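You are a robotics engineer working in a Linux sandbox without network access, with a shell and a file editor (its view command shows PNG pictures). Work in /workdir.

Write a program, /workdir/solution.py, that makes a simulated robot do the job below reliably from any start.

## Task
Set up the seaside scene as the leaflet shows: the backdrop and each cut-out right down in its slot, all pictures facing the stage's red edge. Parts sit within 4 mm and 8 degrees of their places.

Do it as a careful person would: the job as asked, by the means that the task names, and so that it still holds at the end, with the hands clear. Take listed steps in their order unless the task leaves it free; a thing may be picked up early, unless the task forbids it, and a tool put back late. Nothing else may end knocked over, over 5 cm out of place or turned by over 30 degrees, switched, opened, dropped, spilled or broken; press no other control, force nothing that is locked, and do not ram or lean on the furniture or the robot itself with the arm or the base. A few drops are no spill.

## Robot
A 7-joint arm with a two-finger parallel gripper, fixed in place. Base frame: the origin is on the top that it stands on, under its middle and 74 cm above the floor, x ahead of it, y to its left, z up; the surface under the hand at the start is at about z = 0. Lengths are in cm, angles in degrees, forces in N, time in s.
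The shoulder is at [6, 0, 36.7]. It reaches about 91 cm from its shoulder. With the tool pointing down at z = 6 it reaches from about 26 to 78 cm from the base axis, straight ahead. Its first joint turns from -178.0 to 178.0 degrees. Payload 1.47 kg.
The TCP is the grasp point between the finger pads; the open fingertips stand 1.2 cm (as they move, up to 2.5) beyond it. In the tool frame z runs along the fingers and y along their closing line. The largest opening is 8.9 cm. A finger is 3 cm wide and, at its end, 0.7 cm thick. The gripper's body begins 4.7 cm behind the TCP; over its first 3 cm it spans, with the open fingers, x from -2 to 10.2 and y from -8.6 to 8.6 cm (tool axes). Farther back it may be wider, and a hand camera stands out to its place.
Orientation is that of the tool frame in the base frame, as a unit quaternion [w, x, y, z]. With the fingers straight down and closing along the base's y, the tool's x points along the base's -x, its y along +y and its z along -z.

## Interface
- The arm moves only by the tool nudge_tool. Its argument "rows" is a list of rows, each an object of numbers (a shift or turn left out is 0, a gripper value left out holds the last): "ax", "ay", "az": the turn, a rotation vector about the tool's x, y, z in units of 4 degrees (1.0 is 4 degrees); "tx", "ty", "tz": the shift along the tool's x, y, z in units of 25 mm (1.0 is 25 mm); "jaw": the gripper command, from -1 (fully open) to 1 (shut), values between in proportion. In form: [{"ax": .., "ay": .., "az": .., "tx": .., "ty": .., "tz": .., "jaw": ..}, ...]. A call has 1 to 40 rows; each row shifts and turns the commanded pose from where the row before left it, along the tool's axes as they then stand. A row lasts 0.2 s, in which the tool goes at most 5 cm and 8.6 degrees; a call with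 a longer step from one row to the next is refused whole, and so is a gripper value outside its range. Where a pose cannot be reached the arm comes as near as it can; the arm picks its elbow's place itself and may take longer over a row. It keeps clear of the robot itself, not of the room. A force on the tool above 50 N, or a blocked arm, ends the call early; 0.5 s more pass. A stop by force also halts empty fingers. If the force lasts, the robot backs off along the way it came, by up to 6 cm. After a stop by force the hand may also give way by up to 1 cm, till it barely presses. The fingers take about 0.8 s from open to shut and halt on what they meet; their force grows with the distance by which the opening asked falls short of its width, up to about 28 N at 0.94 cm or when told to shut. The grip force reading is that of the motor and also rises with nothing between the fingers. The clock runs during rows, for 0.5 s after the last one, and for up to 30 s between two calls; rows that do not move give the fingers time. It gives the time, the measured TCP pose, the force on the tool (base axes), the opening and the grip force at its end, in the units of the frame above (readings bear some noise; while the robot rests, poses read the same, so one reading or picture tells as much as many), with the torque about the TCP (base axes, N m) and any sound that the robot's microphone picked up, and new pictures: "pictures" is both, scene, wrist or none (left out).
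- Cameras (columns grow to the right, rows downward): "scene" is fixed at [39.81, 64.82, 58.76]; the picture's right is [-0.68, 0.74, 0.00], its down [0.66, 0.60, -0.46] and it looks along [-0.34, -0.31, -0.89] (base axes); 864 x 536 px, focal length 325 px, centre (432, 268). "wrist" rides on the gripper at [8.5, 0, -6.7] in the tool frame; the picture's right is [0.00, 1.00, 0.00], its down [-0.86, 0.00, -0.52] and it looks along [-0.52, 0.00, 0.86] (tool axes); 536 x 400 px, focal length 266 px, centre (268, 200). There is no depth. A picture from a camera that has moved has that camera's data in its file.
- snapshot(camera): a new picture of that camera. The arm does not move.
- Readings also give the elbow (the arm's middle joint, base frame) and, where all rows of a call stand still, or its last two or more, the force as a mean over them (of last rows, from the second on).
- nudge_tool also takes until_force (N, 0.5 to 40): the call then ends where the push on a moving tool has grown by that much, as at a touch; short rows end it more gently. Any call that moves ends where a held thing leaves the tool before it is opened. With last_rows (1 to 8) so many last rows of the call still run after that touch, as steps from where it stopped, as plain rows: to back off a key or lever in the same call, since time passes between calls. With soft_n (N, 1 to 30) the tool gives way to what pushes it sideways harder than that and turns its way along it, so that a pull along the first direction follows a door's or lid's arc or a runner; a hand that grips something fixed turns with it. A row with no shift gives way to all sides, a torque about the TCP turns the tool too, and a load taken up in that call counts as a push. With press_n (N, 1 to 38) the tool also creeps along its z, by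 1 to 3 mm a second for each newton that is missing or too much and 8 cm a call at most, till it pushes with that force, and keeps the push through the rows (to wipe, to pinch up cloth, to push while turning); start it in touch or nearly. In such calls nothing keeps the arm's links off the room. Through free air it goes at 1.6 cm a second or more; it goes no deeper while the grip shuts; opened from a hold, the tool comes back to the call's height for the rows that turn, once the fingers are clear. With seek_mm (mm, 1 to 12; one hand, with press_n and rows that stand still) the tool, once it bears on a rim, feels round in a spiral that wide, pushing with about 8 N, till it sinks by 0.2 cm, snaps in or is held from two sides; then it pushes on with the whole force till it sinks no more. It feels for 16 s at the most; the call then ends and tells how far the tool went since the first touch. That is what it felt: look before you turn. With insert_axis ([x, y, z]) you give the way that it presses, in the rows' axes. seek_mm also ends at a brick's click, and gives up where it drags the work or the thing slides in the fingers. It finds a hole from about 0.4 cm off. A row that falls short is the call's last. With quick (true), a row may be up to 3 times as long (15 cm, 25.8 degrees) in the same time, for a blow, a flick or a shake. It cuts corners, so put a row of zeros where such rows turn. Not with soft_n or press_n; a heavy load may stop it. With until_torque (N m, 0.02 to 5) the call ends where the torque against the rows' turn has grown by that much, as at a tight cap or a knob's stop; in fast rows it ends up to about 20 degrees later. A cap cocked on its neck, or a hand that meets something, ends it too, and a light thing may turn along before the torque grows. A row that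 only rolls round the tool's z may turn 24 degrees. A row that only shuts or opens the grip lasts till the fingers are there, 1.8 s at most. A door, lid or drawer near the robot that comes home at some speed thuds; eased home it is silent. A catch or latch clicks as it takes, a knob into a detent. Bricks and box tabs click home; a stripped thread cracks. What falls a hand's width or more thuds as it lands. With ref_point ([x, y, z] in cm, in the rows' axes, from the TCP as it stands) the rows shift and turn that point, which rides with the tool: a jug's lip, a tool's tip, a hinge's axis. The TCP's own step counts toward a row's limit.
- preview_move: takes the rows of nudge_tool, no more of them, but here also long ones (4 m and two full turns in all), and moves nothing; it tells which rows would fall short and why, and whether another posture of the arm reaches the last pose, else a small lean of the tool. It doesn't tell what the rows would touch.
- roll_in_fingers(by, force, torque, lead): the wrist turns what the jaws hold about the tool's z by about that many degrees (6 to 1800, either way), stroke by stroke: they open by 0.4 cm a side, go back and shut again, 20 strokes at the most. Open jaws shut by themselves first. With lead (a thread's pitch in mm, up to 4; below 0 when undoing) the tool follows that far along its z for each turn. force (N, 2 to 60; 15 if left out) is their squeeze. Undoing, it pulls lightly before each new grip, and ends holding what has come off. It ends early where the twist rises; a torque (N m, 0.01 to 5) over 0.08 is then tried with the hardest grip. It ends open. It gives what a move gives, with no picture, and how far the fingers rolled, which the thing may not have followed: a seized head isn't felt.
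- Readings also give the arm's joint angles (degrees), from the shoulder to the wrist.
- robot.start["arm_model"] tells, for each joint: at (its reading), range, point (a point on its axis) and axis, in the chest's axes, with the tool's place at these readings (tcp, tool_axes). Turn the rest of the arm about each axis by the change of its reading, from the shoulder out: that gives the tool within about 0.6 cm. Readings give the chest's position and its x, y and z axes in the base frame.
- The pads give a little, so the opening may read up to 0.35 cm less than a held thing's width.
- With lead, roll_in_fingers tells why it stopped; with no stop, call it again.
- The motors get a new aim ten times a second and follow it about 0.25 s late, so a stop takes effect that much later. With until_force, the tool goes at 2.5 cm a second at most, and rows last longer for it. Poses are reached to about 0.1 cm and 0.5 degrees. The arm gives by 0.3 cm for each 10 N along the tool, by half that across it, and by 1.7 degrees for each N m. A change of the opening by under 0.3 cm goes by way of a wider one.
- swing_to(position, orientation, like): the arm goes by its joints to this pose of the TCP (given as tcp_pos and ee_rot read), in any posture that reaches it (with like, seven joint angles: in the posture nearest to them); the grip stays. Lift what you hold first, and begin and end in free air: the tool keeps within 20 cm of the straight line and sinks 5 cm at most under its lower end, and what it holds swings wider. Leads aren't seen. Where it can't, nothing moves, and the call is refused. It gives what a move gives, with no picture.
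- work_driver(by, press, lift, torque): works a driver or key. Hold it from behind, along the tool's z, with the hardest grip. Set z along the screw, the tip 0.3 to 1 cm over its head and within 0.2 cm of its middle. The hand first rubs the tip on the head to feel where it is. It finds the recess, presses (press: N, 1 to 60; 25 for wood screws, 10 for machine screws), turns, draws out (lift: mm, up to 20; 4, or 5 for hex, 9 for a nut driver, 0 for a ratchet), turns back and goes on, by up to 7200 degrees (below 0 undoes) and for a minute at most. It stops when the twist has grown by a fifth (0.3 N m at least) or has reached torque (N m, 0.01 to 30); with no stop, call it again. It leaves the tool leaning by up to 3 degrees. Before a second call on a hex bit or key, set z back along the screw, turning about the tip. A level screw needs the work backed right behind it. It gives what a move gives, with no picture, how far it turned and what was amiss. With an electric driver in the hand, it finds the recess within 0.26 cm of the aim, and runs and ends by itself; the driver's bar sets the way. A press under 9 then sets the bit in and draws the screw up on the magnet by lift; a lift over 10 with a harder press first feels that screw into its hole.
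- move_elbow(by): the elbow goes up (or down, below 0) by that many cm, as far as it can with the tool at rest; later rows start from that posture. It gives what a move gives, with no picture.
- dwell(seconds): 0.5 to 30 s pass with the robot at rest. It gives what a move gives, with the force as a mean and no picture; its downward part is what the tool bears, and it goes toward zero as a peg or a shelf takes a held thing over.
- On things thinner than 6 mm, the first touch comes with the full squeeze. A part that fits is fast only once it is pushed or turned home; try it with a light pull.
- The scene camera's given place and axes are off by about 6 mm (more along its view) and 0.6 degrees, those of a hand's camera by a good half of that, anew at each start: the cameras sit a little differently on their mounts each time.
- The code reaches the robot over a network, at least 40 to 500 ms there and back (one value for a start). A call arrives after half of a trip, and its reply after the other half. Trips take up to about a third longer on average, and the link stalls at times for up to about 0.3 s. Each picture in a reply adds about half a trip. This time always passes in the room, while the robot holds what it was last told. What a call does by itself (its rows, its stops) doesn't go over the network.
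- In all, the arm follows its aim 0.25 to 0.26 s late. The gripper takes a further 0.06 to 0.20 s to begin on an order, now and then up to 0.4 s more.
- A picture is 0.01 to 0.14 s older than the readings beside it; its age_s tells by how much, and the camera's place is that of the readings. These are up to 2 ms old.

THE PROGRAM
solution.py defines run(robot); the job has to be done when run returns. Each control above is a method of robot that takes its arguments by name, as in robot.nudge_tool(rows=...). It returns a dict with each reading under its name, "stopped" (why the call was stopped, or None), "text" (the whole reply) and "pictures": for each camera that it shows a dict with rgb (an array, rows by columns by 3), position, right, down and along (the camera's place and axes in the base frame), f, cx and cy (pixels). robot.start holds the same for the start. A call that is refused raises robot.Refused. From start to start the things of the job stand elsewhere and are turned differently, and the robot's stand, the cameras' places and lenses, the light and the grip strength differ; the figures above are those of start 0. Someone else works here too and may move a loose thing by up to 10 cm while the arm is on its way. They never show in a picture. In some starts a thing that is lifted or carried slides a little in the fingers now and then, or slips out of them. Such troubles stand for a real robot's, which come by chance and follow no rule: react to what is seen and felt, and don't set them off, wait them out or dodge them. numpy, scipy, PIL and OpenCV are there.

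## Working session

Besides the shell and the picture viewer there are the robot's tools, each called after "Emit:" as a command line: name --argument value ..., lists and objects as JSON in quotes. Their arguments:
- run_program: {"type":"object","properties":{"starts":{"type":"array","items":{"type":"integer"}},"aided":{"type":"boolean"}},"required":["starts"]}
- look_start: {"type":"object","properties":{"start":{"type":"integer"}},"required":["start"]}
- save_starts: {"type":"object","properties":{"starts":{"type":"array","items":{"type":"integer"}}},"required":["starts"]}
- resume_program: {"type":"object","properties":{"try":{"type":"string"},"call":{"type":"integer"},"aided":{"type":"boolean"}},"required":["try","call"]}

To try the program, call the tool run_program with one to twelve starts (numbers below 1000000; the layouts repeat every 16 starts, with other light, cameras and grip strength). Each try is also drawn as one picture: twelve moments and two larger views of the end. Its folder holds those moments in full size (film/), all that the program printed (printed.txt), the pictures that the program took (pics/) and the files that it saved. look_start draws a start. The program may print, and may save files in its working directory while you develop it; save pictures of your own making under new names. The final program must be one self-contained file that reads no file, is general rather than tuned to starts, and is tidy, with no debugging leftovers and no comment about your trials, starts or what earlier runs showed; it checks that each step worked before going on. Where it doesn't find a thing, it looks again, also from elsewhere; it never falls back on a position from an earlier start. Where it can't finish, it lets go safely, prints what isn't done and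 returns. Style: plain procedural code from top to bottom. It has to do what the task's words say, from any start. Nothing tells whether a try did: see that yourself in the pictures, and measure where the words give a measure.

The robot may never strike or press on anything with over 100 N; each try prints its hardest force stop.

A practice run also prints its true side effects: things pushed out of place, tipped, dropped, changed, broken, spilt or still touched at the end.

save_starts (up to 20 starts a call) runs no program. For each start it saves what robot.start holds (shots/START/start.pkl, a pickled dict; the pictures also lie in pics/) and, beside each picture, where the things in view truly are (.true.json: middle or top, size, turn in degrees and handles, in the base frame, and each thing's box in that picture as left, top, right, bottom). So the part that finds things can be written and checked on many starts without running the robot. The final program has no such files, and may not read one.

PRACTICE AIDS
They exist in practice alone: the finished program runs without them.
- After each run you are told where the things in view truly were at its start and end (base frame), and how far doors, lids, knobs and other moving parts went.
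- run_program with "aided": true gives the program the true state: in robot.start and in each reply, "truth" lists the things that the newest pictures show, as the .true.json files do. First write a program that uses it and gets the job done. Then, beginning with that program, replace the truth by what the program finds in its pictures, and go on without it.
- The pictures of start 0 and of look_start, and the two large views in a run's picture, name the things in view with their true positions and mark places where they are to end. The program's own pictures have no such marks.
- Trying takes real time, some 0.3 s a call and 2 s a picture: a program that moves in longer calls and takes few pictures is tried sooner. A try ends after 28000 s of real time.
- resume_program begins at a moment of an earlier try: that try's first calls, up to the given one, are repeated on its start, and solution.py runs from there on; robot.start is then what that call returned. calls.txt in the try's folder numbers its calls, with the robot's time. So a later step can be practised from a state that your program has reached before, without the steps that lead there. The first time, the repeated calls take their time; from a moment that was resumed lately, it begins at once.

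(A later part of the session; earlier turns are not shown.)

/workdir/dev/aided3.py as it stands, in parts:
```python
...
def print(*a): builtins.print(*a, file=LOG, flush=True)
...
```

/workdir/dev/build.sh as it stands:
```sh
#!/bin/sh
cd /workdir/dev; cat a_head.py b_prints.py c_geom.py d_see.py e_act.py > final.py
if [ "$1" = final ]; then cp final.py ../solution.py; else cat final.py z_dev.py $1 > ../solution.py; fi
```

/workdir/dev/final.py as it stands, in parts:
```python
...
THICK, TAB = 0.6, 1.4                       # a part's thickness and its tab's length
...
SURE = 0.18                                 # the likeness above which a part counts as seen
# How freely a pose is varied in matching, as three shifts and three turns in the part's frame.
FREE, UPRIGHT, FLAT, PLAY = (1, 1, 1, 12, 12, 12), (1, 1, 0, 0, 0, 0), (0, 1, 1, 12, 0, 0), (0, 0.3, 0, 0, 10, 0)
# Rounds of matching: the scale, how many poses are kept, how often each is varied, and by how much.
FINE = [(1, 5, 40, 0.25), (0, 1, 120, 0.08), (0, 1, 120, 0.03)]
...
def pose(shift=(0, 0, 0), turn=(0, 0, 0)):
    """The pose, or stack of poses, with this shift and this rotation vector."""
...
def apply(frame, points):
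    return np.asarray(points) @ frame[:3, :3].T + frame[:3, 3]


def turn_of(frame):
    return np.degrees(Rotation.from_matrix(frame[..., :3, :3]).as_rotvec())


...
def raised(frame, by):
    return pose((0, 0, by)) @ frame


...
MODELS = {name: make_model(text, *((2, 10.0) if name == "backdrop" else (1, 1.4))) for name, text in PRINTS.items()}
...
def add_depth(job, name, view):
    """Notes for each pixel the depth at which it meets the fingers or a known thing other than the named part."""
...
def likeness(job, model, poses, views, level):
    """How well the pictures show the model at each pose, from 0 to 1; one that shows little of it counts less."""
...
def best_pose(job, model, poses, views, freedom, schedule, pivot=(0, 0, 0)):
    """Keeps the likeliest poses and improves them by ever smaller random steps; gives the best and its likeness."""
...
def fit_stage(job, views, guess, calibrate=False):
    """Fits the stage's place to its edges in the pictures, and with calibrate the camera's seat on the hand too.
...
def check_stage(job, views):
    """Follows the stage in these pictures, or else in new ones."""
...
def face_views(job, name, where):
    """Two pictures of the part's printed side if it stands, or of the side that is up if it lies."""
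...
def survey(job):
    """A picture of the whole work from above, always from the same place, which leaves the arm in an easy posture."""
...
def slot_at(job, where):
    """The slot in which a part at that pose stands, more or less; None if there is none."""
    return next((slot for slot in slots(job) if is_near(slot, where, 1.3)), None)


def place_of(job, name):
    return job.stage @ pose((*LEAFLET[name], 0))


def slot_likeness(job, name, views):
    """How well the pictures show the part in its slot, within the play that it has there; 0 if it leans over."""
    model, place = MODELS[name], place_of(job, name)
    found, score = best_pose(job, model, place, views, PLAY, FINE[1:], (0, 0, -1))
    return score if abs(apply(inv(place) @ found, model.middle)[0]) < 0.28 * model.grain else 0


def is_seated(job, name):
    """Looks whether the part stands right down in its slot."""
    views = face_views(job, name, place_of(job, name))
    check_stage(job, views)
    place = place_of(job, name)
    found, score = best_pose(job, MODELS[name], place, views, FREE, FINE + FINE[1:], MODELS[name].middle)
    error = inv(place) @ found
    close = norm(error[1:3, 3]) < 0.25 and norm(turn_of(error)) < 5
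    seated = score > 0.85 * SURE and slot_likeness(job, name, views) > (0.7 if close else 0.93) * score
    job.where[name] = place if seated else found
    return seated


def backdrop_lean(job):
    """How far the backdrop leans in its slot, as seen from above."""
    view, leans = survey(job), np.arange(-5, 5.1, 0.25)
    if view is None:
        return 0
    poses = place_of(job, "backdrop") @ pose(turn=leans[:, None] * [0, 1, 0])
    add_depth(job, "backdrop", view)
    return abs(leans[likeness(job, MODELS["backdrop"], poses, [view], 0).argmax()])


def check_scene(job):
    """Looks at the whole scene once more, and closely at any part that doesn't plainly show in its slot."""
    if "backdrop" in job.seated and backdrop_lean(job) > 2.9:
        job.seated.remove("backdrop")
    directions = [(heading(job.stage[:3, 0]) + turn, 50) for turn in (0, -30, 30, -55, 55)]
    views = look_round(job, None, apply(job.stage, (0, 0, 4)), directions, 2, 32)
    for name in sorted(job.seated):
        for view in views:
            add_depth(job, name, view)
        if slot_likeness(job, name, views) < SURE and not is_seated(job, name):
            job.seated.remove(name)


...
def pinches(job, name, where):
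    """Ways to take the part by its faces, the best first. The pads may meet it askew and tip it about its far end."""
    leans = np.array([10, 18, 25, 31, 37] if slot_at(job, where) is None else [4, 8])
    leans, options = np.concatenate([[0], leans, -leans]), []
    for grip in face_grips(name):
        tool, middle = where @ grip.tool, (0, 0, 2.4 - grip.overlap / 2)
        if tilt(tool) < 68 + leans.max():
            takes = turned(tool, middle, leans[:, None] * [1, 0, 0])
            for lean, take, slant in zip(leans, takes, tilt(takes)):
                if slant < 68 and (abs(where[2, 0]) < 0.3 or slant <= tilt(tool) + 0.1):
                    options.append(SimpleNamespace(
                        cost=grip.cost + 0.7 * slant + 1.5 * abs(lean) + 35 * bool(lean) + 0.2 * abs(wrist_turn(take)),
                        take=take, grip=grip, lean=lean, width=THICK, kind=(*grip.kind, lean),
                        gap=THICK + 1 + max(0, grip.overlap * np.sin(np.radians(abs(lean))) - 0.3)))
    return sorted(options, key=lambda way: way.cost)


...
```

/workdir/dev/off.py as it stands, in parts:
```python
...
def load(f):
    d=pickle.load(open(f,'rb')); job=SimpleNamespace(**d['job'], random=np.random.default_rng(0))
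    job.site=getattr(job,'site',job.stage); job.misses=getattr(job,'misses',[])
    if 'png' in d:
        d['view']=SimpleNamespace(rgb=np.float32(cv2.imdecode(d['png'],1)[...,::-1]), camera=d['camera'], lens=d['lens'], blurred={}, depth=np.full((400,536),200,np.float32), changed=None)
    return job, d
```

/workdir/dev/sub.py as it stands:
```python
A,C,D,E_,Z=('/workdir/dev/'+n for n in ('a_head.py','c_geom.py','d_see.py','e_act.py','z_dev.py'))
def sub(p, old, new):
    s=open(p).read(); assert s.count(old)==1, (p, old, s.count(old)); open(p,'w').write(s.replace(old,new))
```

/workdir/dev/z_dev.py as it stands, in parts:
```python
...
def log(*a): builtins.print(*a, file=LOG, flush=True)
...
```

```bash
cd /workdir; grep -h backdrop_lean runs/041_*/log.txt | cut -c1-110; grep -n -E '=====|backdrop_lean' runs/041_start69/log.txt | cut -c1-40 | tr '\n' ' '; echo; awk '/===== backdrop/{p=1} /RESULT/{p=0} p' runs/041_start69/log.txt | grep -v -E ' look |preview|fit_stage|survey' | cut -c1-165; cat > dev/_r12.py <<'E'
from off import *
last=None
for f in sorted(glob.glob('/workdir/runs/041_start69/view_*.pkl')):
    d=pickle.load(open(f,'rb')); t=d['truth'].get('seaside backdrop')
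    if t and (t['centre'],t['tilt'])!=last: last=(t['centre'],t['tilt']); print(f[-8:-4],d['now'],last)
E
dev/py dev/_r12.py
```

```text
[434 t609 5s] backdrop_lean 0.5 | true [32.0, 43.0, 9.1] yaw -90.0 tilt 0 foot 1.9
[507 t549 6s] backdrop_lean 0.5 | true [32.0, 43.0, 9.1] yaw -90.0 tilt 0 foot 1.9
[441 t559 5s] backdrop_lean 0.5 | true [32.0, 43.1, 9.1] yaw -90.0 tilt 0 foot 1.9
[517 t720 5s] backdrop_lean 0.5 | true [32.0, 43.0, 9.1] yaw -90.0 tilt 0 foot 1.9
[575 t884 6s] backdrop_lean 3.5 | true [37.3, 38.0, 9.1] yaw -90.0 tilt 3 foot 1.9
[620 t949 5s] backdrop_lean 3.5 | true [37.3, 38.0, 9.1] yaw -90.0 tilt 3 foot 1.9
[471 t558 5s] backdrop_lean 0.5 | true [32.0, 43.0, 9.1] yaw -90.0 tilt 0 foot 1.9
60:===== backdrop 84:===== pine tree 111:===== balloon 136:===== lighthouse 163:===== beach hut 195:===== sailing boat 272:===== sandcastle 332:===== parasol 356:===== camper van 386:[575 t884 6s] backdrop_lean 3.5 | tr 404:===== backdrop 426:[620 t949 5s] backdrop_lean 3.5 | tr 
===== backdrop
[60 t90 0s] best_pose backdrop [44.04 55.98  2.77] r[-0.  -0.   0.1] 0.450
[60 t90 0s] best_pose backdrop [44.1  56.02  2.41] r[0.2 0.3 0.1] 0.556
[60 t90 9s] locate backdrop True [44.13 56.    8.21] [15.13 17.98 -0.97] r[0.2 0.3 0.1] | true [44.0, 56.0, 8.5] yaw -90.0 tilt 0 foot 1.3
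[66 t95 1s] plan backdrop 2810 opts 1 goals grip [ 0.   0.  11.8] kind [  0 -90   0] w 0.6 tilt 0 depth 1.4 goal [8. 0. 0.] r[-0.  0.  0.] carry [[37.0, 38.0, 19.1],
[75 t112 16s] take True gap 0.6 | true [44.1, 56.0, 13.3] yaw -90.0 tilt 1 foot 6.0
[80 t120 2s] lower [36.95 38.07  5.14] r[ 0.2 -0.   0.2] gap 0.6 F [0.6, 1.2, -0.9]
[81 t122 3s] lower [37.09 37.99  3.39] r[-0.2  0.3  0.1] gap 0.6 F [-2.0, 0.3, -1.6]
[81 t122 7s] push_in depth 1.39 of 1.4 gap 0.6
[81 t122 9s] insert backdrop True
[87 t131 11s] let_go 0.6
[87 t131 43s] bring backdrop [37.13 38.02  9.89]
[93 t139 0s] best_pose backdrop [37.22 37.96  3.2 ] r[-0.1 -0.2  0. ] 0.533
[93 t139 0s] best_pose backdrop [36.96 37.93  3.37] r[-0.   0.4  0. ] 0.506
[93 t139 10s] is_seated backdrop True | true [37.2, 38.0, 9.1] yaw -90.0 tilt 2 foot 1.9
===== backdrop
[593 t912 0s] best_pose backdrop [37.21 37.94  3.37] r[-0.  -0.   0.1] 0.507
[593 t912 0s] best_pose backdrop [37.26 38.04  3.15] r[0.2 0.8 0. ] 0.523
[593 t912 9s] locate backdrop True [37.21 37.94  9.17] [ 8.2  -0.08  0.  ] r[-0.  0.  0.] | true [37.3, 38.0, 9.1] yaw -90.0 tilt 3 foot 1.9
[599 t917 1s] plan backdrop 2810 opts 1 goals grip [ 0.   0.  11.8] kind [  0 -90   0] w 0.6 tilt 0 depth 1.4 goal [8. 0. 0.] r[-0.  0.  0.] carry [[37.0, 38.1, 19.1
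[604 t927 2s] move STOP [37.15 37.79 18.76] want [37.21 37.94 15.97] F [-1.0, -0.4, 0.3] gap 1.61 stopped in row 6: the force on the tool changed by as much as was a
[604 t927 7s] take False gap 1.61 | true [37.3, 38.0, 9.1] yaw -90.0 tilt 3 foot 1.9
[610 t936 9s] let_go 0.6
[610 t936 17s] bring backdrop [37.14 37.78 13.46]
[616 t944 0s] best_pose backdrop [37.27 37.99  3.11] r[0.3 0.9 0.1] 0.525
[616 t944 0s] best_pose backdrop [37.   37.92  3.37] r[ 0.   1.3 -0.1] 0.494
[616 t944 8s] is_seated backdrop True | true [37.3, 38.0, 9.1] yaw -90.0 tilt 3 foot 1.9
0005  ([44.0, 56.0, 8.5], 0)
0078 backdrop ([37.0, 38.0, 13.4], 1)
0090 backdrop ([37.2, 38.0, 9.1], 2)
0181 balloon ([37.3, 38.0, 9.1], 2)
0316 sailing boat ([37.3, 38.0, 9.1], 3)
```

```bash
cd /workdir/dev; cat > _r13.py <<'E'
from off import *
import re
out=[]
for run in sys.argv[2:]:
    ids=sorted(int(f[-8:-4]) for f in glob.glob(f'/workdir/runs/{run}/view_*.pkl'))
    for l in open(f'/workdir/runs/{run}/log.txt'):
        m=re.match(r'\[(\d+) .*?\] is_seated (.*) (True|False) \| true \[(.*)\] yaw \S+ tilt (\d+) foot (\S+)',l)
        if not m: continue
        name=m[2]; two=[i for i in ids if i<=int(m[1])][-2:]
        (_,a),(job,b)=(load(f'/workdir/runs/{run}/view_{i:04d}.pkl') for i in two); vs=[a['view'],b['view']]
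        for v in vs: add_depth(job,name,v)
        fit_stage(job,vs,job.stage); p=place_of(job,name); M=MODELS[name]; r=[]
        for dz in (0,-0.35):
            q=raised(p,dz); f,s=best_pose(job,M,q,vs,(0,1,1,12,12,0),FINE,(0,0,-1)); e=inv(q)@f
            r.append([s,*(apply(e,M.middle)-M.middle),norm(turn_of(e))])
        g,s0=best_pose(job,M,p,vs,PLAY,FINE[1:],(0,0,-1))
        out.append((run,int(m[1]),name,int(m[5]),float(m[6]),np.array(r),s0,apply(inv(p)@g,M.middle)[0]))
pickle.dump(out,open(sys.argv[1],'wb'))
E
cat > _r14.py <<'E'
import pickle,numpy as np
np.set_printoptions(precision=2,suppress=True,linewidth=200)
R=sum((pickle.load(open(f'/workdir/dev/_u{i}.pkl','rb')) for i in (1,2)),[])
for n in dict.fromkeys(r[2] for r in R):
    G=[r for r in R if r[2]==n and r[3]==0 and r[4]==1.9 and r[5][0,0]>0.1]; A=np.array([r[5][0] for r in G]); B=np.array([r[5][1] for r in G]); X=np.array([r[7] for r in G])
    print(f"{n[:6]} n{len(G)} min {A.min(0)} max {A.max(0)} raised z>={B[:,3].min():.2f} play x {X.min():.2f}..{X.max():.2f} med {np.median(X):.2f}")
for r in R:
    if not(r[3]==0 and r[4]==1.9 and r[5][0,0]>0.1): print(r[:5],r[5][0],round(r[7],2))
E
(timeout 560 ./py _r13.py _u1.pkl 041_start61 041_start63 041_start64 041_start68 041_start69 041_start70 017_start12 018_start12 & timeout 560 ./py _r13.py _u2.pkl 034_start55 034_start3 031_start13 031_start19 031_start2 031_start5 030_start9; wait) 2>&1 | tail -3; ./py _r14.py
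```

```text
backdr n16 min [ 0.43 -0.2  -0.1  -0.31  0.09] max [0.54 0.1  0.11 0.1  1.53] raised z>=0.06 play x -0.23..0.08 med 0.04
pine t n20 min [ 0.28 -0.09 -0.07  0.    0.09] max [0.41 0.04 0.03 0.18 1.  ] raised z>=0.38 play x -0.00..0.10 med 0.04
balloo n15 min [ 0.46 -0.   -0.03  0.05  0.17] max [0.55 0.09 0.06 0.15 0.82] raised z>=0.40 play x 0.02..0.14 med 0.10
lighth n17 min [ 0.34 -0.07 -0.1  -0.04  0.05] max [0.48 0.07 0.05 0.11 0.8 ] raised z>=0.31 play x -0.00..0.05 med 0.03
beach  n14 min [ 0.34 -0.07 -0.08 -0.04  0.06] max [0.5  0.03 0.04 0.11 1.01] raised z>=0.32 play x -0.02..0.03 med 0.01
sailin n18 min [ 0.27 -0.04 -0.07 -0.19  0.35] max [0.47 0.09 0.11 0.03 1.46] raised z>=0.16 play x -0.07..0.02 med -0.02
sandca n24 min [ 0.23 -0.07 -0.08 -0.4   0.15] max [0.37 0.16 0.11 0.13 3.25] raised z>=-0.04 play x -0.01..0.05 med 0.02
paraso n15 min [ 0.25 -0.04 -0.09 -0.04  0.19] max [0.4  0.05 0.07 0.11 1.  ] raised z>=0.31 play x 0.00..0.05 med 0.03
camper n16 min [ 0.24 -0.08 -0.09 -0.11  0.15] max [0.38 0.05 0.06 0.09 1.46] raised z>=0.25 play x -0.03..0.02 med -0.01
('041_start69', 93, 'backdrop', 2, 1.9) [ 0.51  0.09 -0.04 -0.09  0.73] 0.05
('041_start69', 616, 'backdrop', 3, 1.9) [ 0.5   0.25 -0.01 -0.18  1.93] 0.16
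('017_start12', 157, 'balloon', 3, 1.9) [ 0.48 -0.2   0.    0.05  2.1 ] -0.17
('018_start12', 178, 'balloon', 2, 1.9) [ 0.51 -0.14  0.    0.02  1.45] -0.12
('031_start19', 915, 'pine tree', 21, 1.7) [ 0.1  -0.74  1.09 -0.49 10.97] -0.41
('030_start9', 791, 'camper van', 3, 1.9) [ 0.42  0.14 -0.1  -0.01  2.42] 0.13
```

```bash
cd /workdir/dev; mkdir -p old6; cp a_head.py b_prints.py c_geom.py d_see.py e_act.py z_dev.py old6/; cat > _e5.py <<'E'
from sub import *
sub(A,"(0, 1, 1, 12, 0, 0), (0, 0.3, 0, 0, 10, 0)","(0, 1, 1, 12, 0, 0), (0, 1, 1, 12, 12, 0)")
s=open(D).read(); i=s.index('def slot_likeness'); j=s.index('def check_scene')
s=s[:i]+'''def slot_likeness(job, name, views):
    """How well the pictures show the part in its slot; 0 if it stands high, aside or aslant there."""
    model, place = MODELS[name], place_of(job, name)
    found, score = best_pose(job, model, place, views, PLAY, FINE, (0, 0, -1))
    error = inv(place) @ found
    back, aside, up = apply(error, model.middle) - model.middle
    return score if max(abs(back) / model.grain, abs(aside), up) < 0.28 and norm(turn_of(error)) < 5 else 0


def backdrop_lean(job):
    """How far the backdrop leans in its slot, which shows best from above."""
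    view, leans = survey(job), np.arange(-5, 5.1, 0.25)
    if view is None:
        return 0
    poses = place_of(job, "backdrop") @ pose(turn=leans[:, None] * [0, 1, 0])
    add_depth(job, "backdrop", view)
    return abs(leans[likeness(job, MODELS["backdrop"], poses, [view], 0).argmax()])


def is_seated(job, name):
    """Looks whether the part stands right down in its slot."""
    model, views = MODELS[name], face_views(job, name, place_of(job, name))
    check_stage(job, views)
    found, score = best_pose(job, model, place_of(job, name), views, FREE, FINE + FINE[1:], model.middle)
    in_slot = slot_likeness(job, name, views) > max(0.85 * SURE, 0.8 * score)
    seated = in_slot and (name != "backdrop" or backdrop_lean(job) < 2.1)
    job.where[name] = place_of(job, name) if seated else found
    return seated


'''+s[j:]
open(D,'w').write(s)
sub(E_,'''    leans = np.array([10, 18, 25, 31, 37] if slot_at(job, where) is None else [4, 8])
    leans, options = np.concatenate([[0], leans, -leans]), []
''','''    leans, room = ([10, 18, 25, 31, 37], 1) if slot_at(job, where) is None else ([4, 8], MODELS[name].grain)
    leans, options = np.array([0, *leans, *np.negative(leans)]), []
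''')
sub(E_,"gap=THICK + 1 + max(0,","gap=THICK + room + max(0,")
E
./py _e5.py; cat a_head.py b_prints.py c_geom.py d_see.py e_act.py > final.py; cat > _r15.py <<'E'
from off import *
import re, collections
rng=np.random.default_rng(0); T=collections.defaultdict(lambda:[0,0]); bad=[]
SH={'up1.4':(0,0,-1.4),'up.7':(0,0,-.7),'front':(1.2,0,-1.4),'behind':(-1.2,0,-1.4),'aside':(0,.6,0)}
for run in sys.argv[1:]:
    ids=sorted(int(f[-8:-4]) for f in glob.glob(f'/workdir/runs/{run}/view_*.pkl'))
    for l in open(f'/workdir/runs/{run}/log.txt'):
        m=re.match(r'\[(\d+) .*?\] is_seated (.*) (True|False) \| true \[(.*)\] yaw \S+ tilt 0 foot 1.9',l)
        if not m: continue
        name=m[2]; two=[i for i in ids if i<=int(m[1])][-2:]
        (_,a),(job,b)=(load(f'/workdir/runs/{run}/view_{i:04d}.pkl') for i in two); vs=[a['view'],b['view']]
        for v in vs: add_depth(job,name,v)
        fit_stage(job,vs,job.stage); st=job.stage; M=MODELS[name]
        for k in ['true',*rng.choice(list(SH),2,replace=False)]:
            job.stage=st@pose(SH.get(k,(0,0,0)))
            s=slot_likeness(job,name,vs); ok=s>0.85*SURE and s>0.8*best_pose(job,M,place_of(job,name),vs,FREE,FINE+FINE[1:],M.middle)[1]
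            T[str(k)][0]+=int(ok); T[str(k)][1]+=1
            if ok!=(k=='true'): bad.append((run,m[1],name,str(k),round(float(s),2)))
print(dict(T),bad)
E
(timeout 560 ./py _r15.py 041_start61 041_start63 041_start64 041_start68 041_start69 041_start70 & timeout 560 ./py _r15.py 034_start55 034_start3 031_start13 031_start2 031_start5; wait) 2>&1 | tail -4
```

```text
{'true': [62, 62], 'behind': [0, 27], 'aside': [0, 29], 'up.7': [0, 21], 'up1.4': [1, 20], 'front': [0, 27]} [('031_start2', '395', 'lighthouse', 'up1.4', 0.21)]
{'true': [63, 63], 'behind': [0, 27], 'aside': [0, 30], 'up.7': [0, 21], 'up1.4': [0, 21], 'front': [0, 27]} []
```

```bash
cd /workdir/dev; cat > _e6.py <<'E'
from sub import *
sub(D,'''    return score if max(abs(back) / model.grain, abs(aside), up) < 0.28 and norm(turn_of(error)) < 5 else 0
''','''    close = max(abs(back) / model.grain, abs(aside)) < 0.28 and -0.55 < up < 0.28
    return score if close and norm(turn_of(error)) < 5 else 0
''')
E
./py _e6.py; cat a_head.py b_prints.py c_geom.py d_see.py e_act.py > final.py; cat > _r16.py <<'E'
from off import *
run='031_start2'; name='lighthouse'
ids=sorted(int(f[-8:-4]) for f in glob.glob(f'/workdir/runs/{run}/view_*.pkl')); two=[i for i in ids if i<=395][-2:]
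(_,a),(job,b)=(load(f'/workdir/runs/{run}/view_{i:04d}.pkl') for i in two); vs=[a['view'],b['view']]
for v in vs: add_depth(job,name,v)
job.stage=job.stage@pose((0,0,-1.4)); print([round(float(slot_likeness(job,name,vs)),2) for _ in range(12)])
E
./py _r16.py; cat resume.sh; ls ../runs/041_start69 | grep -E 'view_0(09|57|58)'
```

```text
[0.0, 0.0, 0.0, 0.0, 0.0, 0.0, 0.0, 0.0, 0.0, 0.0, 0.0, 0.0]
#!/bin/sh
# resume.sh pickle "[names]" [extra]
cd /workdir; dev/py - "$1" "$2" "$3" > dev/_resume.py <<'P'
import sys,pickle,base64
d=pickle.load(open(sys.argv[1],'rb'))['job']
print(f'''
import base64
STATE = pickle.loads(base64.b64decode({base64.b64encode(pickle.dumps(d))!r}))
def run(robot):
    job = SimpleNamespace(**STATE, robot=Counting(robot), random=np.random.default_rng(0))
    note(job, robot.start); job.aim = job.tool
    LIMIT[0] = robot.start['clock'] + 500
    try:
        for name in {sys.argv[2]}: set_up(job, name)
    except Exception: log(traceback.format_exc())
{sys.argv[3]}
''')
P
dev/build.sh _resume.py
view_0090.pkl
view_0093.pkl
view_0096.pkl
view_0099.pkl
view_0571.pkl
view_0575.pkl
view_0578.pkl
view_0581.pkl
view_0584.pkl
view_0587.pkl
```

```bash
cd /workdir; sh dev/resume.sh /workdir/runs/041_start69/view_0587.pkl "['backdrop']"; tail -n 9 solution.py | cut -c1-100
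```

```text
def run(robot):
    job = SimpleNamespace(**STATE, robot=Counting(robot), random=np.random.default_rng(0))
    note(job, robot.start); job.aim = job.tool
    LIMIT[0] = robot.start['clock'] + 500
    try:
        for name in ['backdrop']: set_up(job, name)
    except Exception: log(traceback.format_exc())
```

Emit:
resume_program --try "041_start69" --call 587 --aided true

```text
start 69: the program ran to its end; ended at 964 s after 42 calls; force stops 0; side effects: none; picture: runs/042_start69/film.png
truly, at the start (base frame, cm): seaside backdrop middle [44.0, 56.0, 8.5], turned -90.0 degrees; lighthouse cut-out middle [34.5, 9.0, 6.8], turned -90.0 degrees; balloon cut-out middle [32.5, 59.5, 6.7], turned -90.0 degrees; pine tree cut-out middle [32.5, 67.0, 6.4], turned -90.0 degrees; sailing boat cut-out middle [34.5, 16.6, 5.5], turned -90.0 degrees; beach hut cut-out middle [24.5, 16.5, 5.0], turned -90.0 degrees; camper van cut-out middle [23.5, 59.5, 4.1], turned -90.0 degrees; sandcastle cut-out middle [24.5, 9.0, 4.2], turned -90.0 degrees; parasol cut-out middle [23.5, 67.0, 4.7], turned -90.0 degrees; slotted stage middle [29.0, 38.0, 2.2], turned -90.0 degrees; cut-out board middle [32.5, 38.0, 2.1], turned -90.0 degrees
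truly, at the end (base frame, cm): seaside backdrop middle [37.0, 38.1, 9.1], turned -90.0 degrees; lighthouse cut-out middle [32.0, 48.6, 7.4], turned -90.0 degrees; balloon cut-out middle [32.0, 34.5, 7.3], turned -90.0 degrees; pine tree cut-out middle [32.0, 27.6, 7.0], turned -90.0 degrees; sailing boat cut-out middle [27.0, 41.6, 6.1], turned -90.0 degrees; beach hut cut-out middle [27.0, 27.5, 5.6], turned -90.0 degrees; camper van cut-out middle [22.0, 48.6, 4.7], turned -90.0 degrees; sandcastle cut-out middle [22.0, 41.6, 4.8], turned -90.0 degrees; parasol cut-out middle [22.0, 34.5, 5.3], turned -90.0 degrees; slotted stage middle [29.0, 38.0, 2.2], turned -90.0 degrees; cut-out board middle [32.5, 38.0, 2.1], turned -90.0 degrees
```

```bash
cd /workdir; sh dev/build.sh final; grep -v -E ' look |preview|fit_stage|survey|best_pose' runs/042_start69/log.txt | cut -c1-150; awk 'length>120' solution.py
```

```text
===== backdrop
[6 t911 8s] locate backdrop True [37.22 37.93  9.17] [ 8.22 -0.12  0.  ] r[ 0. -0. -0.] | true [37.3, 38.0, 9.1] yaw -90.0 tilt 3 foot 1.9
[12 t916 1s] plan backdrop 2810 opts 1 goals grip [ 0.   0.  11.8] kind [  0 -90   0] w 0.6 tilt 0 depth 1.4 goal [8. 0. 0.] r[ 0. -0.  0.] carry [[37
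[21 t933 13s] take True gap 0.6 | true [37.1, 38.0, 13.1] yaw -90.0 tilt 0 foot 5.9
[25 t938 2s] lower [37.   38.01  5.1 ] r[-0.   0.   0.1] gap 0.6 F [-0.4, 0.4, -1.8]
[26 t940 2s] lower [36.96 38.04  3.4 ] r[-0.   0.   0.1] gap 0.6 F [-0.4, -0.2, 0.4]
[26 t940 5s] push_in depth 1.37 of 1.4 gap 0.6
[26 t940 7s] insert backdrop True
[32 t950 8s] let_go 0.6
[32 t950 31s] bring backdrop [36.96 38.04  9.9 ]
[42 t964 5s] backdrop_lean 0.5 | true [37.0, 38.1, 9.1] yaw -90.0 tilt 0 foot 1.9
[42 t964 14s] is_seated backdrop True | true [37.0, 38.1, 9.1] yaw -90.0 tilt 0 foot 1.9
RESULT backdrop True
```

```bash
cd /workdir; cp solution.py dev/final_043.py; cmp solution.py dev/final.py && tail -n 4 solution.py; grep -n -E "pickle|truth|open\(|print\(" solution.py | cut -c1-110
```

```text
        if not missing:
            print("The scene is set up.")
            return
    print("Not done; not in their slots: " + ", ".join(missing))
1294:        print("Not done: the stage was not found, so nothing was set up.")
1304:            print("The scene is set up.")
1306:    print("Not done; not in their slots: " + ", ".join(missing))
```

Emit:
run_program --starts '[72,73,74,75,76,77,78,79,83,84,85,87]'

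```text
start 72: the program ran to its end; ended at 640 s after 433 calls; force stops 0; side effects: none; picture: runs/043_start72/film.png
truly, at the start (base frame, cm): seaside backdrop middle [39.0, 61.0, 8.5], turned -90.0 degrees; lighthouse cut-out middle [29.5, 14.0, 6.8], turned -90.0 degrees; balloon cut-out middle [27.5, 64.5, 6.7], turned -90.0 degrees; pine tree cut-out middle [27.5, 72.0, 6.4], turned -90.0 degrees; sailing boat cut-out middle [29.5, 21.6, 5.5], turned -90.0 degrees; beach hut cut-out middle [19.5, 21.5, 5.0], turned -90.0 degrees; camper van cut-out middle [18.5, 64.5, 4.1], turned -90.0 degrees; sandcastle cut-out middle [19.5, 14.0, 4.2], turned -90.0 degrees; parasol cut-out middle [18.5, 72.0, 4.7], turned -90.0 degrees; slotted stage middle [24.0, 43.0, 2.2], turned -90.0 degrees; cut-out board middle [27.5, 43.0, 2.1], turned -90.0 degrees
truly, at the end (base frame, cm): seaside backdrop middle [32.0, 42.9, 9.1], turned -90.0 degrees; lighthouse cut-out middle [27.0, 53.5, 7.4], turned -90.0 degrees; balloon cut-out middle [27.0, 39.5, 7.3], turned -90.0 degrees; pine tree cut-out middle [27.0, 32.6, 7.0], turned -89.0 degrees; sailing boat cut-out middle [22.0, 46.5, 6.1], turned -89.0 degrees; beach hut cut-out middle [22.0, 32.5, 5.6], turned -89.0 degrees; camper van cut-out middle [17.0, 53.6, 4.7], turned -89.0 degrees; sandcastle cut-out middle [17.0, 46.5, 4.8], turned -90.0 degrees; parasol cut-out middle [17.0, 39.6, 5.3], turned -90.0 degrees; slotted stage middle [24.0, 43.0, 2.2], turned -90.0 degrees; cut-out board middle [27.5, 43.0, 2.1], turned -90.0 degrees
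The scene is set up.

start 73: the program ran to its end; ended at 832 s after 633 calls; force stops 0; side effects: none; picture: runs/043_start73/film.png
truly, at the start (base frame, cm): seaside backdrop middle [39.0, 61.0, 8.5], turned -90.0 degrees; lighthouse cut-out middle [29.5, 14.0, 6.8], turned -90.0 degrees; balloon cut-out middle [27.5, 64.5, 6.7], turned -90.0 degrees; pine tree cut-out middle [27.5, 72.0, 6.4], turned -90.0 degrees; sailing boat cut-out middle [29.5, 21.6, 5.5], turned -90.0 degrees; beach hut cut-out middle [19.5, 21.5, 5.0], turned -90.0 degrees; camper van cut-out middle [18.5, 64.5, 4.1], turned -90.0 degrees; sandcastle cut-out middle [19.5, 14.0, 4.2], turned -90.0 degrees; parasol cut-out middle [18.5, 72.0, 4.7], turned -90.0 degrees; seaside scene leaflet middle [54.0, 8.5, 13.3], turned -90.0 degrees; red t-shirt middle [24.4, -14.0, 3.4]
truly, at the end (base frame, cm): seaside backdrop middle [32.0, 43.0, 9.1], turned -90.0 degrees; lighthouse cut-out middle [27.0, 53.5, 7.4], turned -90.0 degrees; balloon cut-out middle [27.0, 39.5, 7.3], turned -90.0 degrees; pine tree cut-out middle [27.0, 32.5, 7.0], turned -90.0 degrees; sailing boat cut-out middle [22.0, 46.6, 6.1], turned -90.0 degrees; beach hut cut-out middle [22.0, 32.5, 5.6], turned -90.0 degrees; camper van cut-out middle [17.0, 53.5, 4.7], turned -90.0 degrees; sandcastle cut-out middle [17.0, 46.5, 4.8], turned -90.0 degrees; parasol cut-out middle [17.0, 39.6, 5.3], turned -90.0 degrees; slotted stage middle [24.0, 43.0, 2.2], turned -90.0 degrees; cut-out board middle [27.5, 43.0, 2.1], turned -90.0 degrees
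The scene is set up.

start 74: the program ran to its end; ended at 635 s after 437 calls; force stops 0; side effects: none; picture: runs/043_start74/film.png
truly, at the start (base frame, cm): seaside backdrop middle [39.0, 61.0, 8.5], turned -90.0 degrees; lighthouse cut-out middle [29.5, 14.0, 6.8], turned -90.0 degrees; balloon cut-out middle [27.5, 64.5, 6.7], turned -90.0 degrees; pine tree cut-out middle [27.5, 72.0, 6.4], turned -90.0 degrees; sailing boat cut-out middle [29.5, 21.6, 5.5], turned -90.0 degrees; beach hut cut-out middle [19.5, 21.5, 5.0], turned -90.0 degrees; camper van cut-out middle [18.5, 64.5, 4.1], turned -90.0 degrees; sandcastle cut-out middle [19.5, 14.0, 4.2], turned -90.0 degrees; parasol cut-out middle [18.5, 72.0, 4.7], turned -90.0 degrees; seaside scene leaflet middle [54.0, 8.5, 13.3], turned -90.0 degrees; slotted stage middle [24.0, 43.0, 2.2], turned -90.0 degrees; cut-out board middle [27.5, 43.0, 2.1], turned -90.0 degrees; red t-shirt middle [24.4, -13.9, 3.4]
truly, at the end (base frame, cm): seaside backdrop middle [32.0, 43.0, 9.1], turned -90.0 degrees; lighthouse cut-out middle [27.0, 53.5, 7.4], turned -90.0 degrees; balloon cut-out middle [26.9, 39.5, 7.3], turned -90.0 degrees; pine tree cut-out middle [26.9, 32.6, 7.0], turned -90.0 degrees; sailing boat cut-out middle [21.9, 46.6, 6.1], turned -90.0 degrees; beach hut cut-out middle [22.0, 32.5, 5.6], turned -90.0 degrees; camper van cut-out middle [17.0, 53.6, 4.7], turned -90.0 degrees; sandcastle cut-out middle [16.9, 46.5, 4.8], turned -90.0 degrees; parasol cut-out middle [17.0, 39.5, 5.3], turned -90.0 degrees; slotted stage middle [24.0, 43.0, 2.2], turned -90.0 degrees; cut-out board middle [27.5, 43.0, 2.1], turned -90.0 degrees
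The scene is set up.

start 75: the program ran to its end; ended at 629 s after 443 calls; force stops 0; side effects: none; picture: runs/043_start75/film.png
truly, at the start (base frame, cm): seaside backdrop middle [39.0, 61.0, 8.5], turned -90.0 degrees; lighthouse cut-out middle [29.5, 14.0, 6.8], turned -90.0 degrees; balloon cut-out middle [27.5, 64.5, 6.7], turned -90.0 degrees; pine tree cut-out middle [27.5, 72.0, 6.4], turned -90.0 degrees; sailing boat cut-out middle [29.5, 21.6, 5.5], turned -90.0 degrees; beach hut cut-out middle [19.5, 21.5, 5.0], turned -90.0 degrees; camper van cut-out middle [18.5, 64.5, 4.1], turned -90.0 degrees; sandcastle cut-out middle [19.5, 14.0, 4.2], turned -90.0 degrees; parasol cut-out middle [18.5, 72.0, 4.7], turned -90.0 degrees; slotted stage middle [24.0, 43.0, 2.2], turned -90.0 degrees; cut-out board middle [27.5, 43.0, 2.1], turned -90.0 degrees
truly, at the end (base frame, cm): seaside backdrop middle [32.0, 43.0, 9.1], turned -90.0 degrees; lighthouse cut-out middle [27.0, 53.5, 7.4], turned -90.0 degrees; balloon cut-out middle [27.0, 39.5, 7.3], turned -90.0 degrees; pine tree cut-out middle [27.0, 32.5, 7.0], turned -90.0 degrees; sailing boat cut-out middle [22.0, 46.6, 6.1], turned -90.0 degrees; beach hut cut-out middle [22.0, 32.5, 5.6], turned -90.0 degrees; camper van cut-out middle [17.0, 53.6, 4.7], turned -90.0 degrees; sandcastle cut-out middle [17.0, 46.5, 4.8], turned -90.0 degrees; parasol cut-out middle [17.0, 39.5, 5.3], turned -90.0 degrees; slotted stage middle [24.0, 43.0, 2.2], turned -90.0 degrees; cut-out board middle [27.5, 43.0, 2.1], turned -90.0 degrees
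The scene is set up.

start 76: the program ran to its end; ended at 576 s after 443 calls; force stops 0; side effects: none; picture: runs/043_start76/film.png
truly, at the start (base frame, cm): seaside backdrop middle [39.0, 61.0, 8.5], turned -90.0 degrees; lighthouse cut-out middle [29.5, 14.0, 6.8], turned -90.0 degrees; balloon cut-out middle [27.5, 64.5, 6.7], turned -90.0 degrees; pine tree cut-out middle [27.5, 72.0, 6.4], turned -90.0 degrees; sailing boat cut-out middle [29.5, 21.6, 5.5], turned -90.0 degrees; beach hut cut-out middle [19.5, 21.5, 5.0], turned -90.0 degrees; camper van cut-out middle [18.5, 64.5, 4.1], turned -90.0 degrees; sandcastle cut-out middle [19.5, 14.0, 4.2], turned -90.0 degrees; parasol cut-out middle [18.5, 72.0, 4.7], turned -90.0 degrees; slotted stage middle [24.0, 43.0, 2.2], turned -90.0 degrees; cut-out board middle [27.5, 43.0, 2.1], turned -90.0 degrees; seaside scene leaflet middle [54.0, 8.5, 13.3], turned -90.0 degrees
truly, at the end (base frame, cm): seaside backdrop middle [32.0, 42.9, 9.1], turned -90.0 degrees; lighthouse cut-out middle [27.0, 53.5, 7.4], turned -91.0 degrees; balloon cut-out middle [27.0, 39.6, 7.3], turned -90.0 degrees; pine tree cut-out middle [27.0, 32.5, 7.0], turned -90.0 degrees; sailing boat cut-out middle [22.0, 46.5, 6.1], turned -90.0 degrees; beach hut cut-out middle [22.0, 32.5, 5.6], turned -91.0 degrees; camper van cut-out middle [17.0, 53.6, 4.7], turned -91.0 degrees; sandcastle cut-out middle [17.0, 46.6, 4.8], turned -91.0 degrees; parasol cut-out middle [17.0, 39.6, 5.3], turned -90.0 degrees; slotted stage middle [24.0, 43.0, 2.2], turned -90.0 degrees; cut-out board middle [27.5, 43.0, 2.1], turned -90.0 degrees
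The scene is set up.

start 77: the program ran to its end; ended at 522 s after 434 calls; force stops 0; side effects: none; picture: runs/043_start77/film.png
truly, at the start (base frame, cm): seaside backdrop middle [39.0, 61.0, 8.5], turned -90.0 degrees; lighthouse cut-out middle [29.5, 14.0, 6.8], turned -90.0 degrees; balloon cut-out middle [27.5, 64.5, 6.7], turned -90.0 degrees; pine tree cut-out middle [27.5, 72.0, 6.4], turned -90.0 degrees; sailing boat cut-out middle [29.5, 21.6, 5.5], turned -90.0 degrees; beach hut cut-out middle [19.5, 21.5, 5.0], turned -90.0 degrees; camper van cut-out middle [18.5, 64.5, 4.1], turned -90.0 degrees; sandcastle cut-out middle [19.5, 14.0, 4.2], turned -90.0 degrees; parasol cut-out middle [18.5, 72.0, 4.7], turned -90.0 degrees; slotted stage middle [24.0, 43.0, 2.2], turned -90.0 degrees; cut-out board middle [27.5, 43.0, 2.1], turned -90.0 degrees
truly, at the end (base frame, cm): seaside backdrop middle [32.0, 43.0, 9.1], turned -90.0 degrees; lighthouse cut-out middle [27.0, 53.5, 7.4], turned -90.0 degrees; balloon cut-out middle [27.0, 39.6, 7.3], turned -90.0 degrees; pine tree cut-out middle [27.0, 32.5, 7.0], turned -90.0 degrees; sailing boat cut-out middle [22.0, 46.6, 6.1], turned -90.0 degrees; beach hut cut-out middle [22.0, 32.5, 5.6], turned -90.0 degrees; camper van cut-out middle [17.0, 53.5, 4.7], turned -90.0 degrees; sandcastle cut-out middle [17.0, 46.6, 4.8], turned -90.0 degrees; parasol cut-out middle [17.0, 39.5, 5.3], turned -90.0 degrees; slotted stage middle [24.0, 43.0, 2.2], turned -90.0 degrees; cut-out board middle [27.5, 43.0, 2.1], turned -90.0 degrees
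The scene is set up.

start 78: the program ran to its end; ended at 497 s after 431 calls; force stops 0; side effects: none; picture: runs/043_start78/film.png
truly, at the start (base frame, cm): seaside backdrop middle [39.0, 61.0, 8.5], turned -90.0 degrees; lighthouse cut-out middle [29.5, 14.0, 6.8], turned -90.0 degrees; balloon cut-out middle [27.5, 64.5, 6.7], turned -90.0 degrees; pine tree cut-out middle [27.5, 72.0, 6.4], turned -90.0 degrees; sailing boat cut-out middle [29.5, 21.6, 5.5], turned -90.0 degrees; beach hut cut-out middle [19.5, 21.5, 5.0], turned -90.0 degrees; camper van cut-out middle [18.5, 64.5, 4.1], turned -90.0 degrees; sandcastle cut-out middle [19.5, 14.0, 4.2], turned -90.0 degrees; parasol cut-out middle [18.5, 72.0, 4.7], turned -90.0 degrees; slotted stage middle [24.0, 43.0, 2.2], turned -90.0 degrees; cut-out board middle [27.5, 43.0, 2.1], turned -90.0 degrees; seaside scene leaflet middle [54.0, 8.5, 13.3], turned -90.0 degrees
truly, at the end (base frame, cm): seaside backdrop middle [32.0, 42.9, 9.1], turned -90.0 degrees; lighthouse cut-out middle [27.0, 53.5, 7.4], turned -90.0 degrees; balloon cut-out middle [27.0, 39.6, 7.3], turned -90.0 degrees; pine tree cut-out middle [27.0, 32.5, 7.0], turned -90.0 degrees; sailing boat cut-out middle [22.0, 46.6, 6.1], turned -90.0 degrees; beach hut cut-out middle [22.0, 32.5, 5.6], turned -90.0 degrees; camper van cut-out middle [17.0, 53.5, 4.7], turned -90.0 degrees; sandcastle cut-out middle [17.0, 46.5, 4.8], turned -90.0 degrees; parasol cut-out middle [17.0, 39.6, 5.3], turned -90.0 degrees; slotted stage middle [24.0, 43.0, 2.2], turned -90.0 degrees; cut-out board middle [27.5, 43.0, 2.1], turned -90.0 degrees
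The scene is set up.

start 79: the program ran to its end; ended at 597 s after 439 calls; force stops 0; side effects: none; picture: runs/043_start79/film.png
truly, at the start (base frame, cm): seaside backdrop middle [39.0, 61.0, 8.5], turned -90.0 degrees; lighthouse cut-out middle [29.5, 14.0, 6.8], turned -90.0 degrees; balloon cut-out middle [27.5, 64.5, 6.7], turned -90.0 degrees; pine tree cut-out middle [27.5, 72.0, 6.4], turned -90.0 degrees; sailing boat cut-out middle [29.5, 21.6, 5.5], turned -90.0 degrees; beach hut cut-out middle [19.5, 21.5, 5.0], turned -90.0 degrees; camper van cut-out middle [18.5, 64.5, 4.1], turned -90.0 degrees; sandcastle cut-out middle [19.5, 14.0, 4.2], turned -90.0 degrees; parasol cut-out middle [18.5, 72.0, 4.7], turned -90.0 degrees; slotted stage middle [24.0, 43.0, 2.2], turned -90.0 degrees; cut-out board middle [27.5, 43.0, 2.1], turned -90.0 degrees
truly, at the end (base frame, cm): seaside backdrop middle [32.0, 42.9, 9.1], turned -90.0 degrees; lighthouse cut-out middle [27.0, 53.5, 7.4], turned -90.0 degrees; balloon cut-out middle [27.0, 39.5, 7.3], turned -90.0 degrees; pine tree cut-out middle [27.0, 32.5, 7.0], turned -90.0 degrees; sailing boat cut-out middle [22.0, 46.6, 6.1], turned -89.0 degrees; beach hut cut-out middle [22.0, 32.5, 5.6], turned -90.0 degrees; camper van cut-out middle [17.0, 53.5, 4.7], turned -90.0 degrees; sandcastle cut-out middle [17.0, 46.5, 4.8], turned -90.0 degrees; parasol cut-out middle [17.0, 39.4, 5.3], turned -90.0 degrees; slotted stage middle [24.0, 43.0, 2.2], turned -90.0 degrees; cut-out board middle [27.5, 43.0, 2.1], turned -90.0 degrees
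The scene is set up.

start 83: the program ran to its end; ended at 708 s after 516 calls; force stops 0; side effects: none; picture: runs/043_start83/film.png
truly, at the start (base frame, cm): seaside backdrop middle [39.0, 46.0, 8.5], turned -90.0 degrees; lighthouse cut-out middle [29.5, -1.0, 6.8], turned -90.0 degrees; balloon cut-out middle [27.5, 49.5, 6.7], turned -90.0 degrees; pine tree cut-out middle [27.5, 57.0, 6.4], turned -90.0 degrees; sailing boat cut-out middle [29.5, 6.6, 5.5], turned -90.0 degrees; beach hut cut-out middle [19.5, 6.5, 5.0], turned -90.0 degrees; camper van cut-out middle [18.5, 49.5, 4.1], turned -90.0 degrees; sandcastle cut-out middle [19.5, -1.0, 4.2], turned -90.0 degrees; parasol cut-out middle [18.5, 57.0, 4.7], turned -90.0 degrees; cut-out board middle [27.5, 28.0, 2.1], turned -90.0 degrees; slotted stage middle [24.0, 28.0, 2.2], turned -90.0 degrees
truly, at the end (base frame, cm): seaside backdrop middle [32.1, 28.0, 9.1], turned -90.0 degrees; lighthouse cut-out middle [27.1, 38.5, 7.4], turned -90.0 degrees; balloon cut-out middle [27.1, 24.5, 7.3], turned -90.0 degrees; pine tree cut-out middle [27.2, 17.5, 7.0], turned -90.0 degrees; sailing boat cut-out middle [22.1, 31.6, 6.1], turned -90.0 degrees; beach hut cut-out middle [22.2, 17.5, 5.6], turned -90.0 degrees; camper van cut-out middle [17.1, 38.5, 4.7], turned -90.0 degrees; sandcastle cut-out middle [17.1, 31.5, 4.8], turned -90.0 degrees; parasol cut-out middle [17.1, 24.4, 5.3], turned -90.0 degrees; slotted stage middle [24.1, 28.0, 2.2], turned -90.0 degrees; cut-out board middle [27.6, 28.0, 2.1], turned -90.0 degrees
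The scene is set up.

start 84: the program ran to its end; ended at 522 s after 433 calls; force stops 0; side effects: none; picture: runs/043_start84/film.png
truly, at the start (base frame, cm): seaside backdrop middle [39.0, 61.0, 8.5], turned -90.0 degrees; lighthouse cut-out middle [29.5, 14.0, 6.8], turned -90.0 degrees; balloon cut-out middle [27.5, 64.5, 6.7], turned -90.0 degrees; pine tree cut-out middle [27.5, 72.0, 6.4], turned -90.0 degrees; sailing boat cut-out middle [29.5, 21.6, 5.5], turned -90.0 degrees; beach hut cut-out middle [19.5, 21.5, 5.0], turned -90.0 degrees; camper van cut-out middle [18.5, 64.5, 4.1], turned -90.0 degrees; sandcastle cut-out middle [19.5, 14.0, 4.2], turned -90.0 degrees; parasol cut-out middle [18.5, 72.0, 4.7], turned -90.0 degrees; slotted stage middle [24.0, 43.0, 2.2], turned -90.0 degrees; cut-out board middle [27.5, 43.0, 2.1], turned -90.0 degrees
truly, at the end (base frame, cm): seaside backdrop middle [32.0, 43.0, 9.1], turned -90.0 degrees; lighthouse cut-out middle [27.0, 53.5, 7.4], turned -90.0 degrees; balloon cut-out middle [27.0, 39.5, 7.3], turned -90.0 degrees; pine tree cut-out middle [27.0, 32.5, 7.0], turned -90.0 degrees; sailing boat cut-out middle [22.0, 46.6, 6.1], turned -90.0 degrees; beach hut cut-out middle [21.9, 32.5, 5.6], turned -90.0 degrees; camper van cut-out middle [17.0, 53.6, 4.7], turned -90.0 degrees; sandcastle cut-out middle [17.0, 46.5, 4.8], turned -90.0 degrees; parasol cut-out middle [17.0, 39.5, 5.3], turned -90.0 degrees; slotted stage middle [24.0, 43.0, 2.2], turned -90.0 degrees; cut-out board middle [27.5, 43.0, 2.1], turned -90.0 degrees
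The scene is set up.

start 85: the program ran to its end; ended at 671 s after 553 calls; force stops 0; side effects: none; picture: runs/043_start85/film.png
truly, at the start (base frame, cm): seaside backdrop middle [44.0, 56.0, 8.5], turned -90.0 degrees; lighthouse cut-out middle [34.5, 9.0, 6.8], turned -90.0 degrees; balloon cut-out middle [32.5, 59.5, 6.7], turned -90.0 degrees; pine tree cut-out middle [32.5, 67.0, 6.4], turned -90.0 degrees; sailing boat cut-out middle [34.5, 16.6, 5.5], turned -90.0 degrees; beach hut cut-out middle [24.5, 16.5, 5.0], turned -90.0 degrees; camper van cut-out middle [23.5, 59.5, 4.1], turned -90.0 degrees; sandcastle cut-out middle [24.5, 9.0, 4.2], turned -90.0 degrees; parasol cut-out middle [23.5, 67.0, 4.7], turned -90.0 degrees; slotted stage middle [29.0, 38.0, 2.2], turned -90.0 degrees; cut-out board middle [32.5, 38.0, 2.1], turned -90.0 degrees
truly, at the end (base frame, cm): seaside backdrop middle [37.0, 37.9, 9.1], turned -90.0 degrees; lighthouse cut-out middle [32.0, 48.6, 7.4], turned -90.0 degrees; balloon cut-out middle [32.0, 34.5, 7.3], turned -90.0 degrees; pine tree cut-out middle [32.0, 27.5, 7.0], turned -90.0 degrees; sailing boat cut-out middle [27.0, 41.5, 6.1], turned -90.0 degrees; beach hut cut-out middle [27.0, 27.5, 5.6], turned -90.0 degrees; camper van cut-out middle [22.0, 48.5, 4.7], turned -90.0 degrees; sandcastle cut-out middle [22.0, 41.5, 4.8], turned -90.0 degrees; parasol cut-out middle [22.0, 34.5, 5.3], turned -90.0 degrees; slotted stage middle [29.0, 38.0, 2.2], turned -90.0 degrees; cut-out board middle [32.5, 38.0, 2.1], turned -90.0 degrees
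The scene is set up.

start 87: the program ran to its end; ended at 638 s after 445 calls; force stops 0; side effects: none; picture: runs/043_start87/film.png
truly, at the start (base frame, cm): seaside backdrop middle [44.0, 56.0, 8.5], turned -90.0 degrees; lighthouse cut-out middle [34.5, 9.0, 6.8], turned -90.0 degrees; balloon cut-out middle [32.5, 59.5, 6.7], turned -90.0 degrees; pine tree cut-out middle [32.5, 67.0, 6.4], turned -90.0 degrees; sailing boat cut-out middle [34.5, 16.6, 5.5], turned -90.0 degrees; beach hut cut-out middle [24.5, 16.5, 5.0], turned -90.0 degrees; camper van cut-out middle [23.5, 59.5, 4.1], turned -90.0 degrees; sandcastle cut-out middle [24.5, 9.0, 4.2], turned -90.0 degrees; parasol cut-out middle [23.5, 67.0, 4.7], turned -90.0 degrees; slotted stage middle [29.0, 38.0, 2.2], turned -90.0 degrees; cut-out board middle [32.5, 38.0, 2.1], turned -90.0 degrees
truly, at the end (base frame, cm): seaside backdrop middle [37.0, 38.1, 9.1], turned -90.0 degrees; lighthouse cut-out middle [32.0, 48.5, 7.4], turned -90.0 degrees; balloon cut-out middle [32.0, 34.6, 7.3], turned -90.0 degrees; pine tree cut-out middle [32.0, 27.6, 7.0], turned -90.0 degrees; sailing boat cut-out middle [27.0, 41.6, 6.1], turned -90.0 degrees; beach hut cut-out middle [27.0, 27.6, 5.6], turned -90.0 degrees; camper van cut-out middle [22.0, 48.6, 4.7], turned -90.0 degrees; sandcastle cut-out middle [22.0, 41.5, 4.8], turned -90.0 degrees; parasol cut-out middle [22.0, 34.5, 5.3], turned -90.0 degrees; slotted stage middle [29.0, 38.0, 2.2], turned -90.0 degrees; cut-out board middle [32.5, 38.0, 2.1], turned -90.0 degrees
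The scene is set up.
```

```bash
cd /workdir; for d in runs/043_start*; do echo -n "${d#*start} releases $(grep -c dwell $d/calls.txt): "; grep -E 'dwell|swing_to' $d/calls.txt | awk '{printf "%s%s ", $1, substr($4,1,1)}'; echo; done
```

```text
72 releases 9: 35s 55d 68s 79s 106d 125s 148d 170s 191d 212s 231d 251s 274d 301s 332d 351s 375d 394s 413d 426s 
73 releases 11: 46s 71d 84s 95s 123d 142s 156d 169s 192s 228d 243s 304s 331d 353s 376d 397s 418d 438s 463d 490s 521d 540s 573d 592s 613d 626s 
74 releases 9: 35s 57d 70s 82s 111d 130s 151d 173s 194d 215s 237d 257s 283d 310s 333d 352s 377d 396s 417d 430s 
75 releases 9: 38s 58d 71s 82s 109d 128s 150d 172s 196d 217s 237d 257s 281d 308s 340d 359s 383d 402s 423d 436s 
76 releases 9: 35s 55d 68s 80s 111d 130s 152d 174s 200d 221s 240d 260s 281d 308s 338d 357s 385d 404s 423d 436s 
77 releases 9: 35s 56d 69s 80s 107d 126s 147d 169s 191d 212s 232d 252s 273d 300s 330d 349s 375d 394s 414d 427s 
78 releases 9: 35s 58d 71s 82s 113d 132s 154d 176s 197d 218s 238d 258s 284d 311s 331d 350s 373d 392s 411d 424s 
79 releases 9: 41s 62d 75s 86s 112d 131s 151d 173s 197d 218s 238d 258s 280d 307s 327d 346s 372d 391s 413d 426s 
83 releases 9: 38s 58d 71s 81s 103d 125s 147d 179s 215d 243s 265d 300s 323d 361s 395d 416s 440d 477s 496d 509s 
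84 releases 9: 35s 57d 70s 82s 108d 127s 148d 170s 194d 215s 237d 257s 281d 308s 329d 348s 374d 393s 413d 426s 
85 releases 10: 35s 68d 81s 91s 117d 140s 159d 182s 205d 229s 251d 272s 293d 323s 338d 371s 418s 450d 469s 493d 512s 533d 546s 
87 releases 9: 38s 61d 74s 84s 109d 132s 153d 176s 199d 223s 245d 266s 292d 322s 344d 363s 384d 403s 425d 438s 
```

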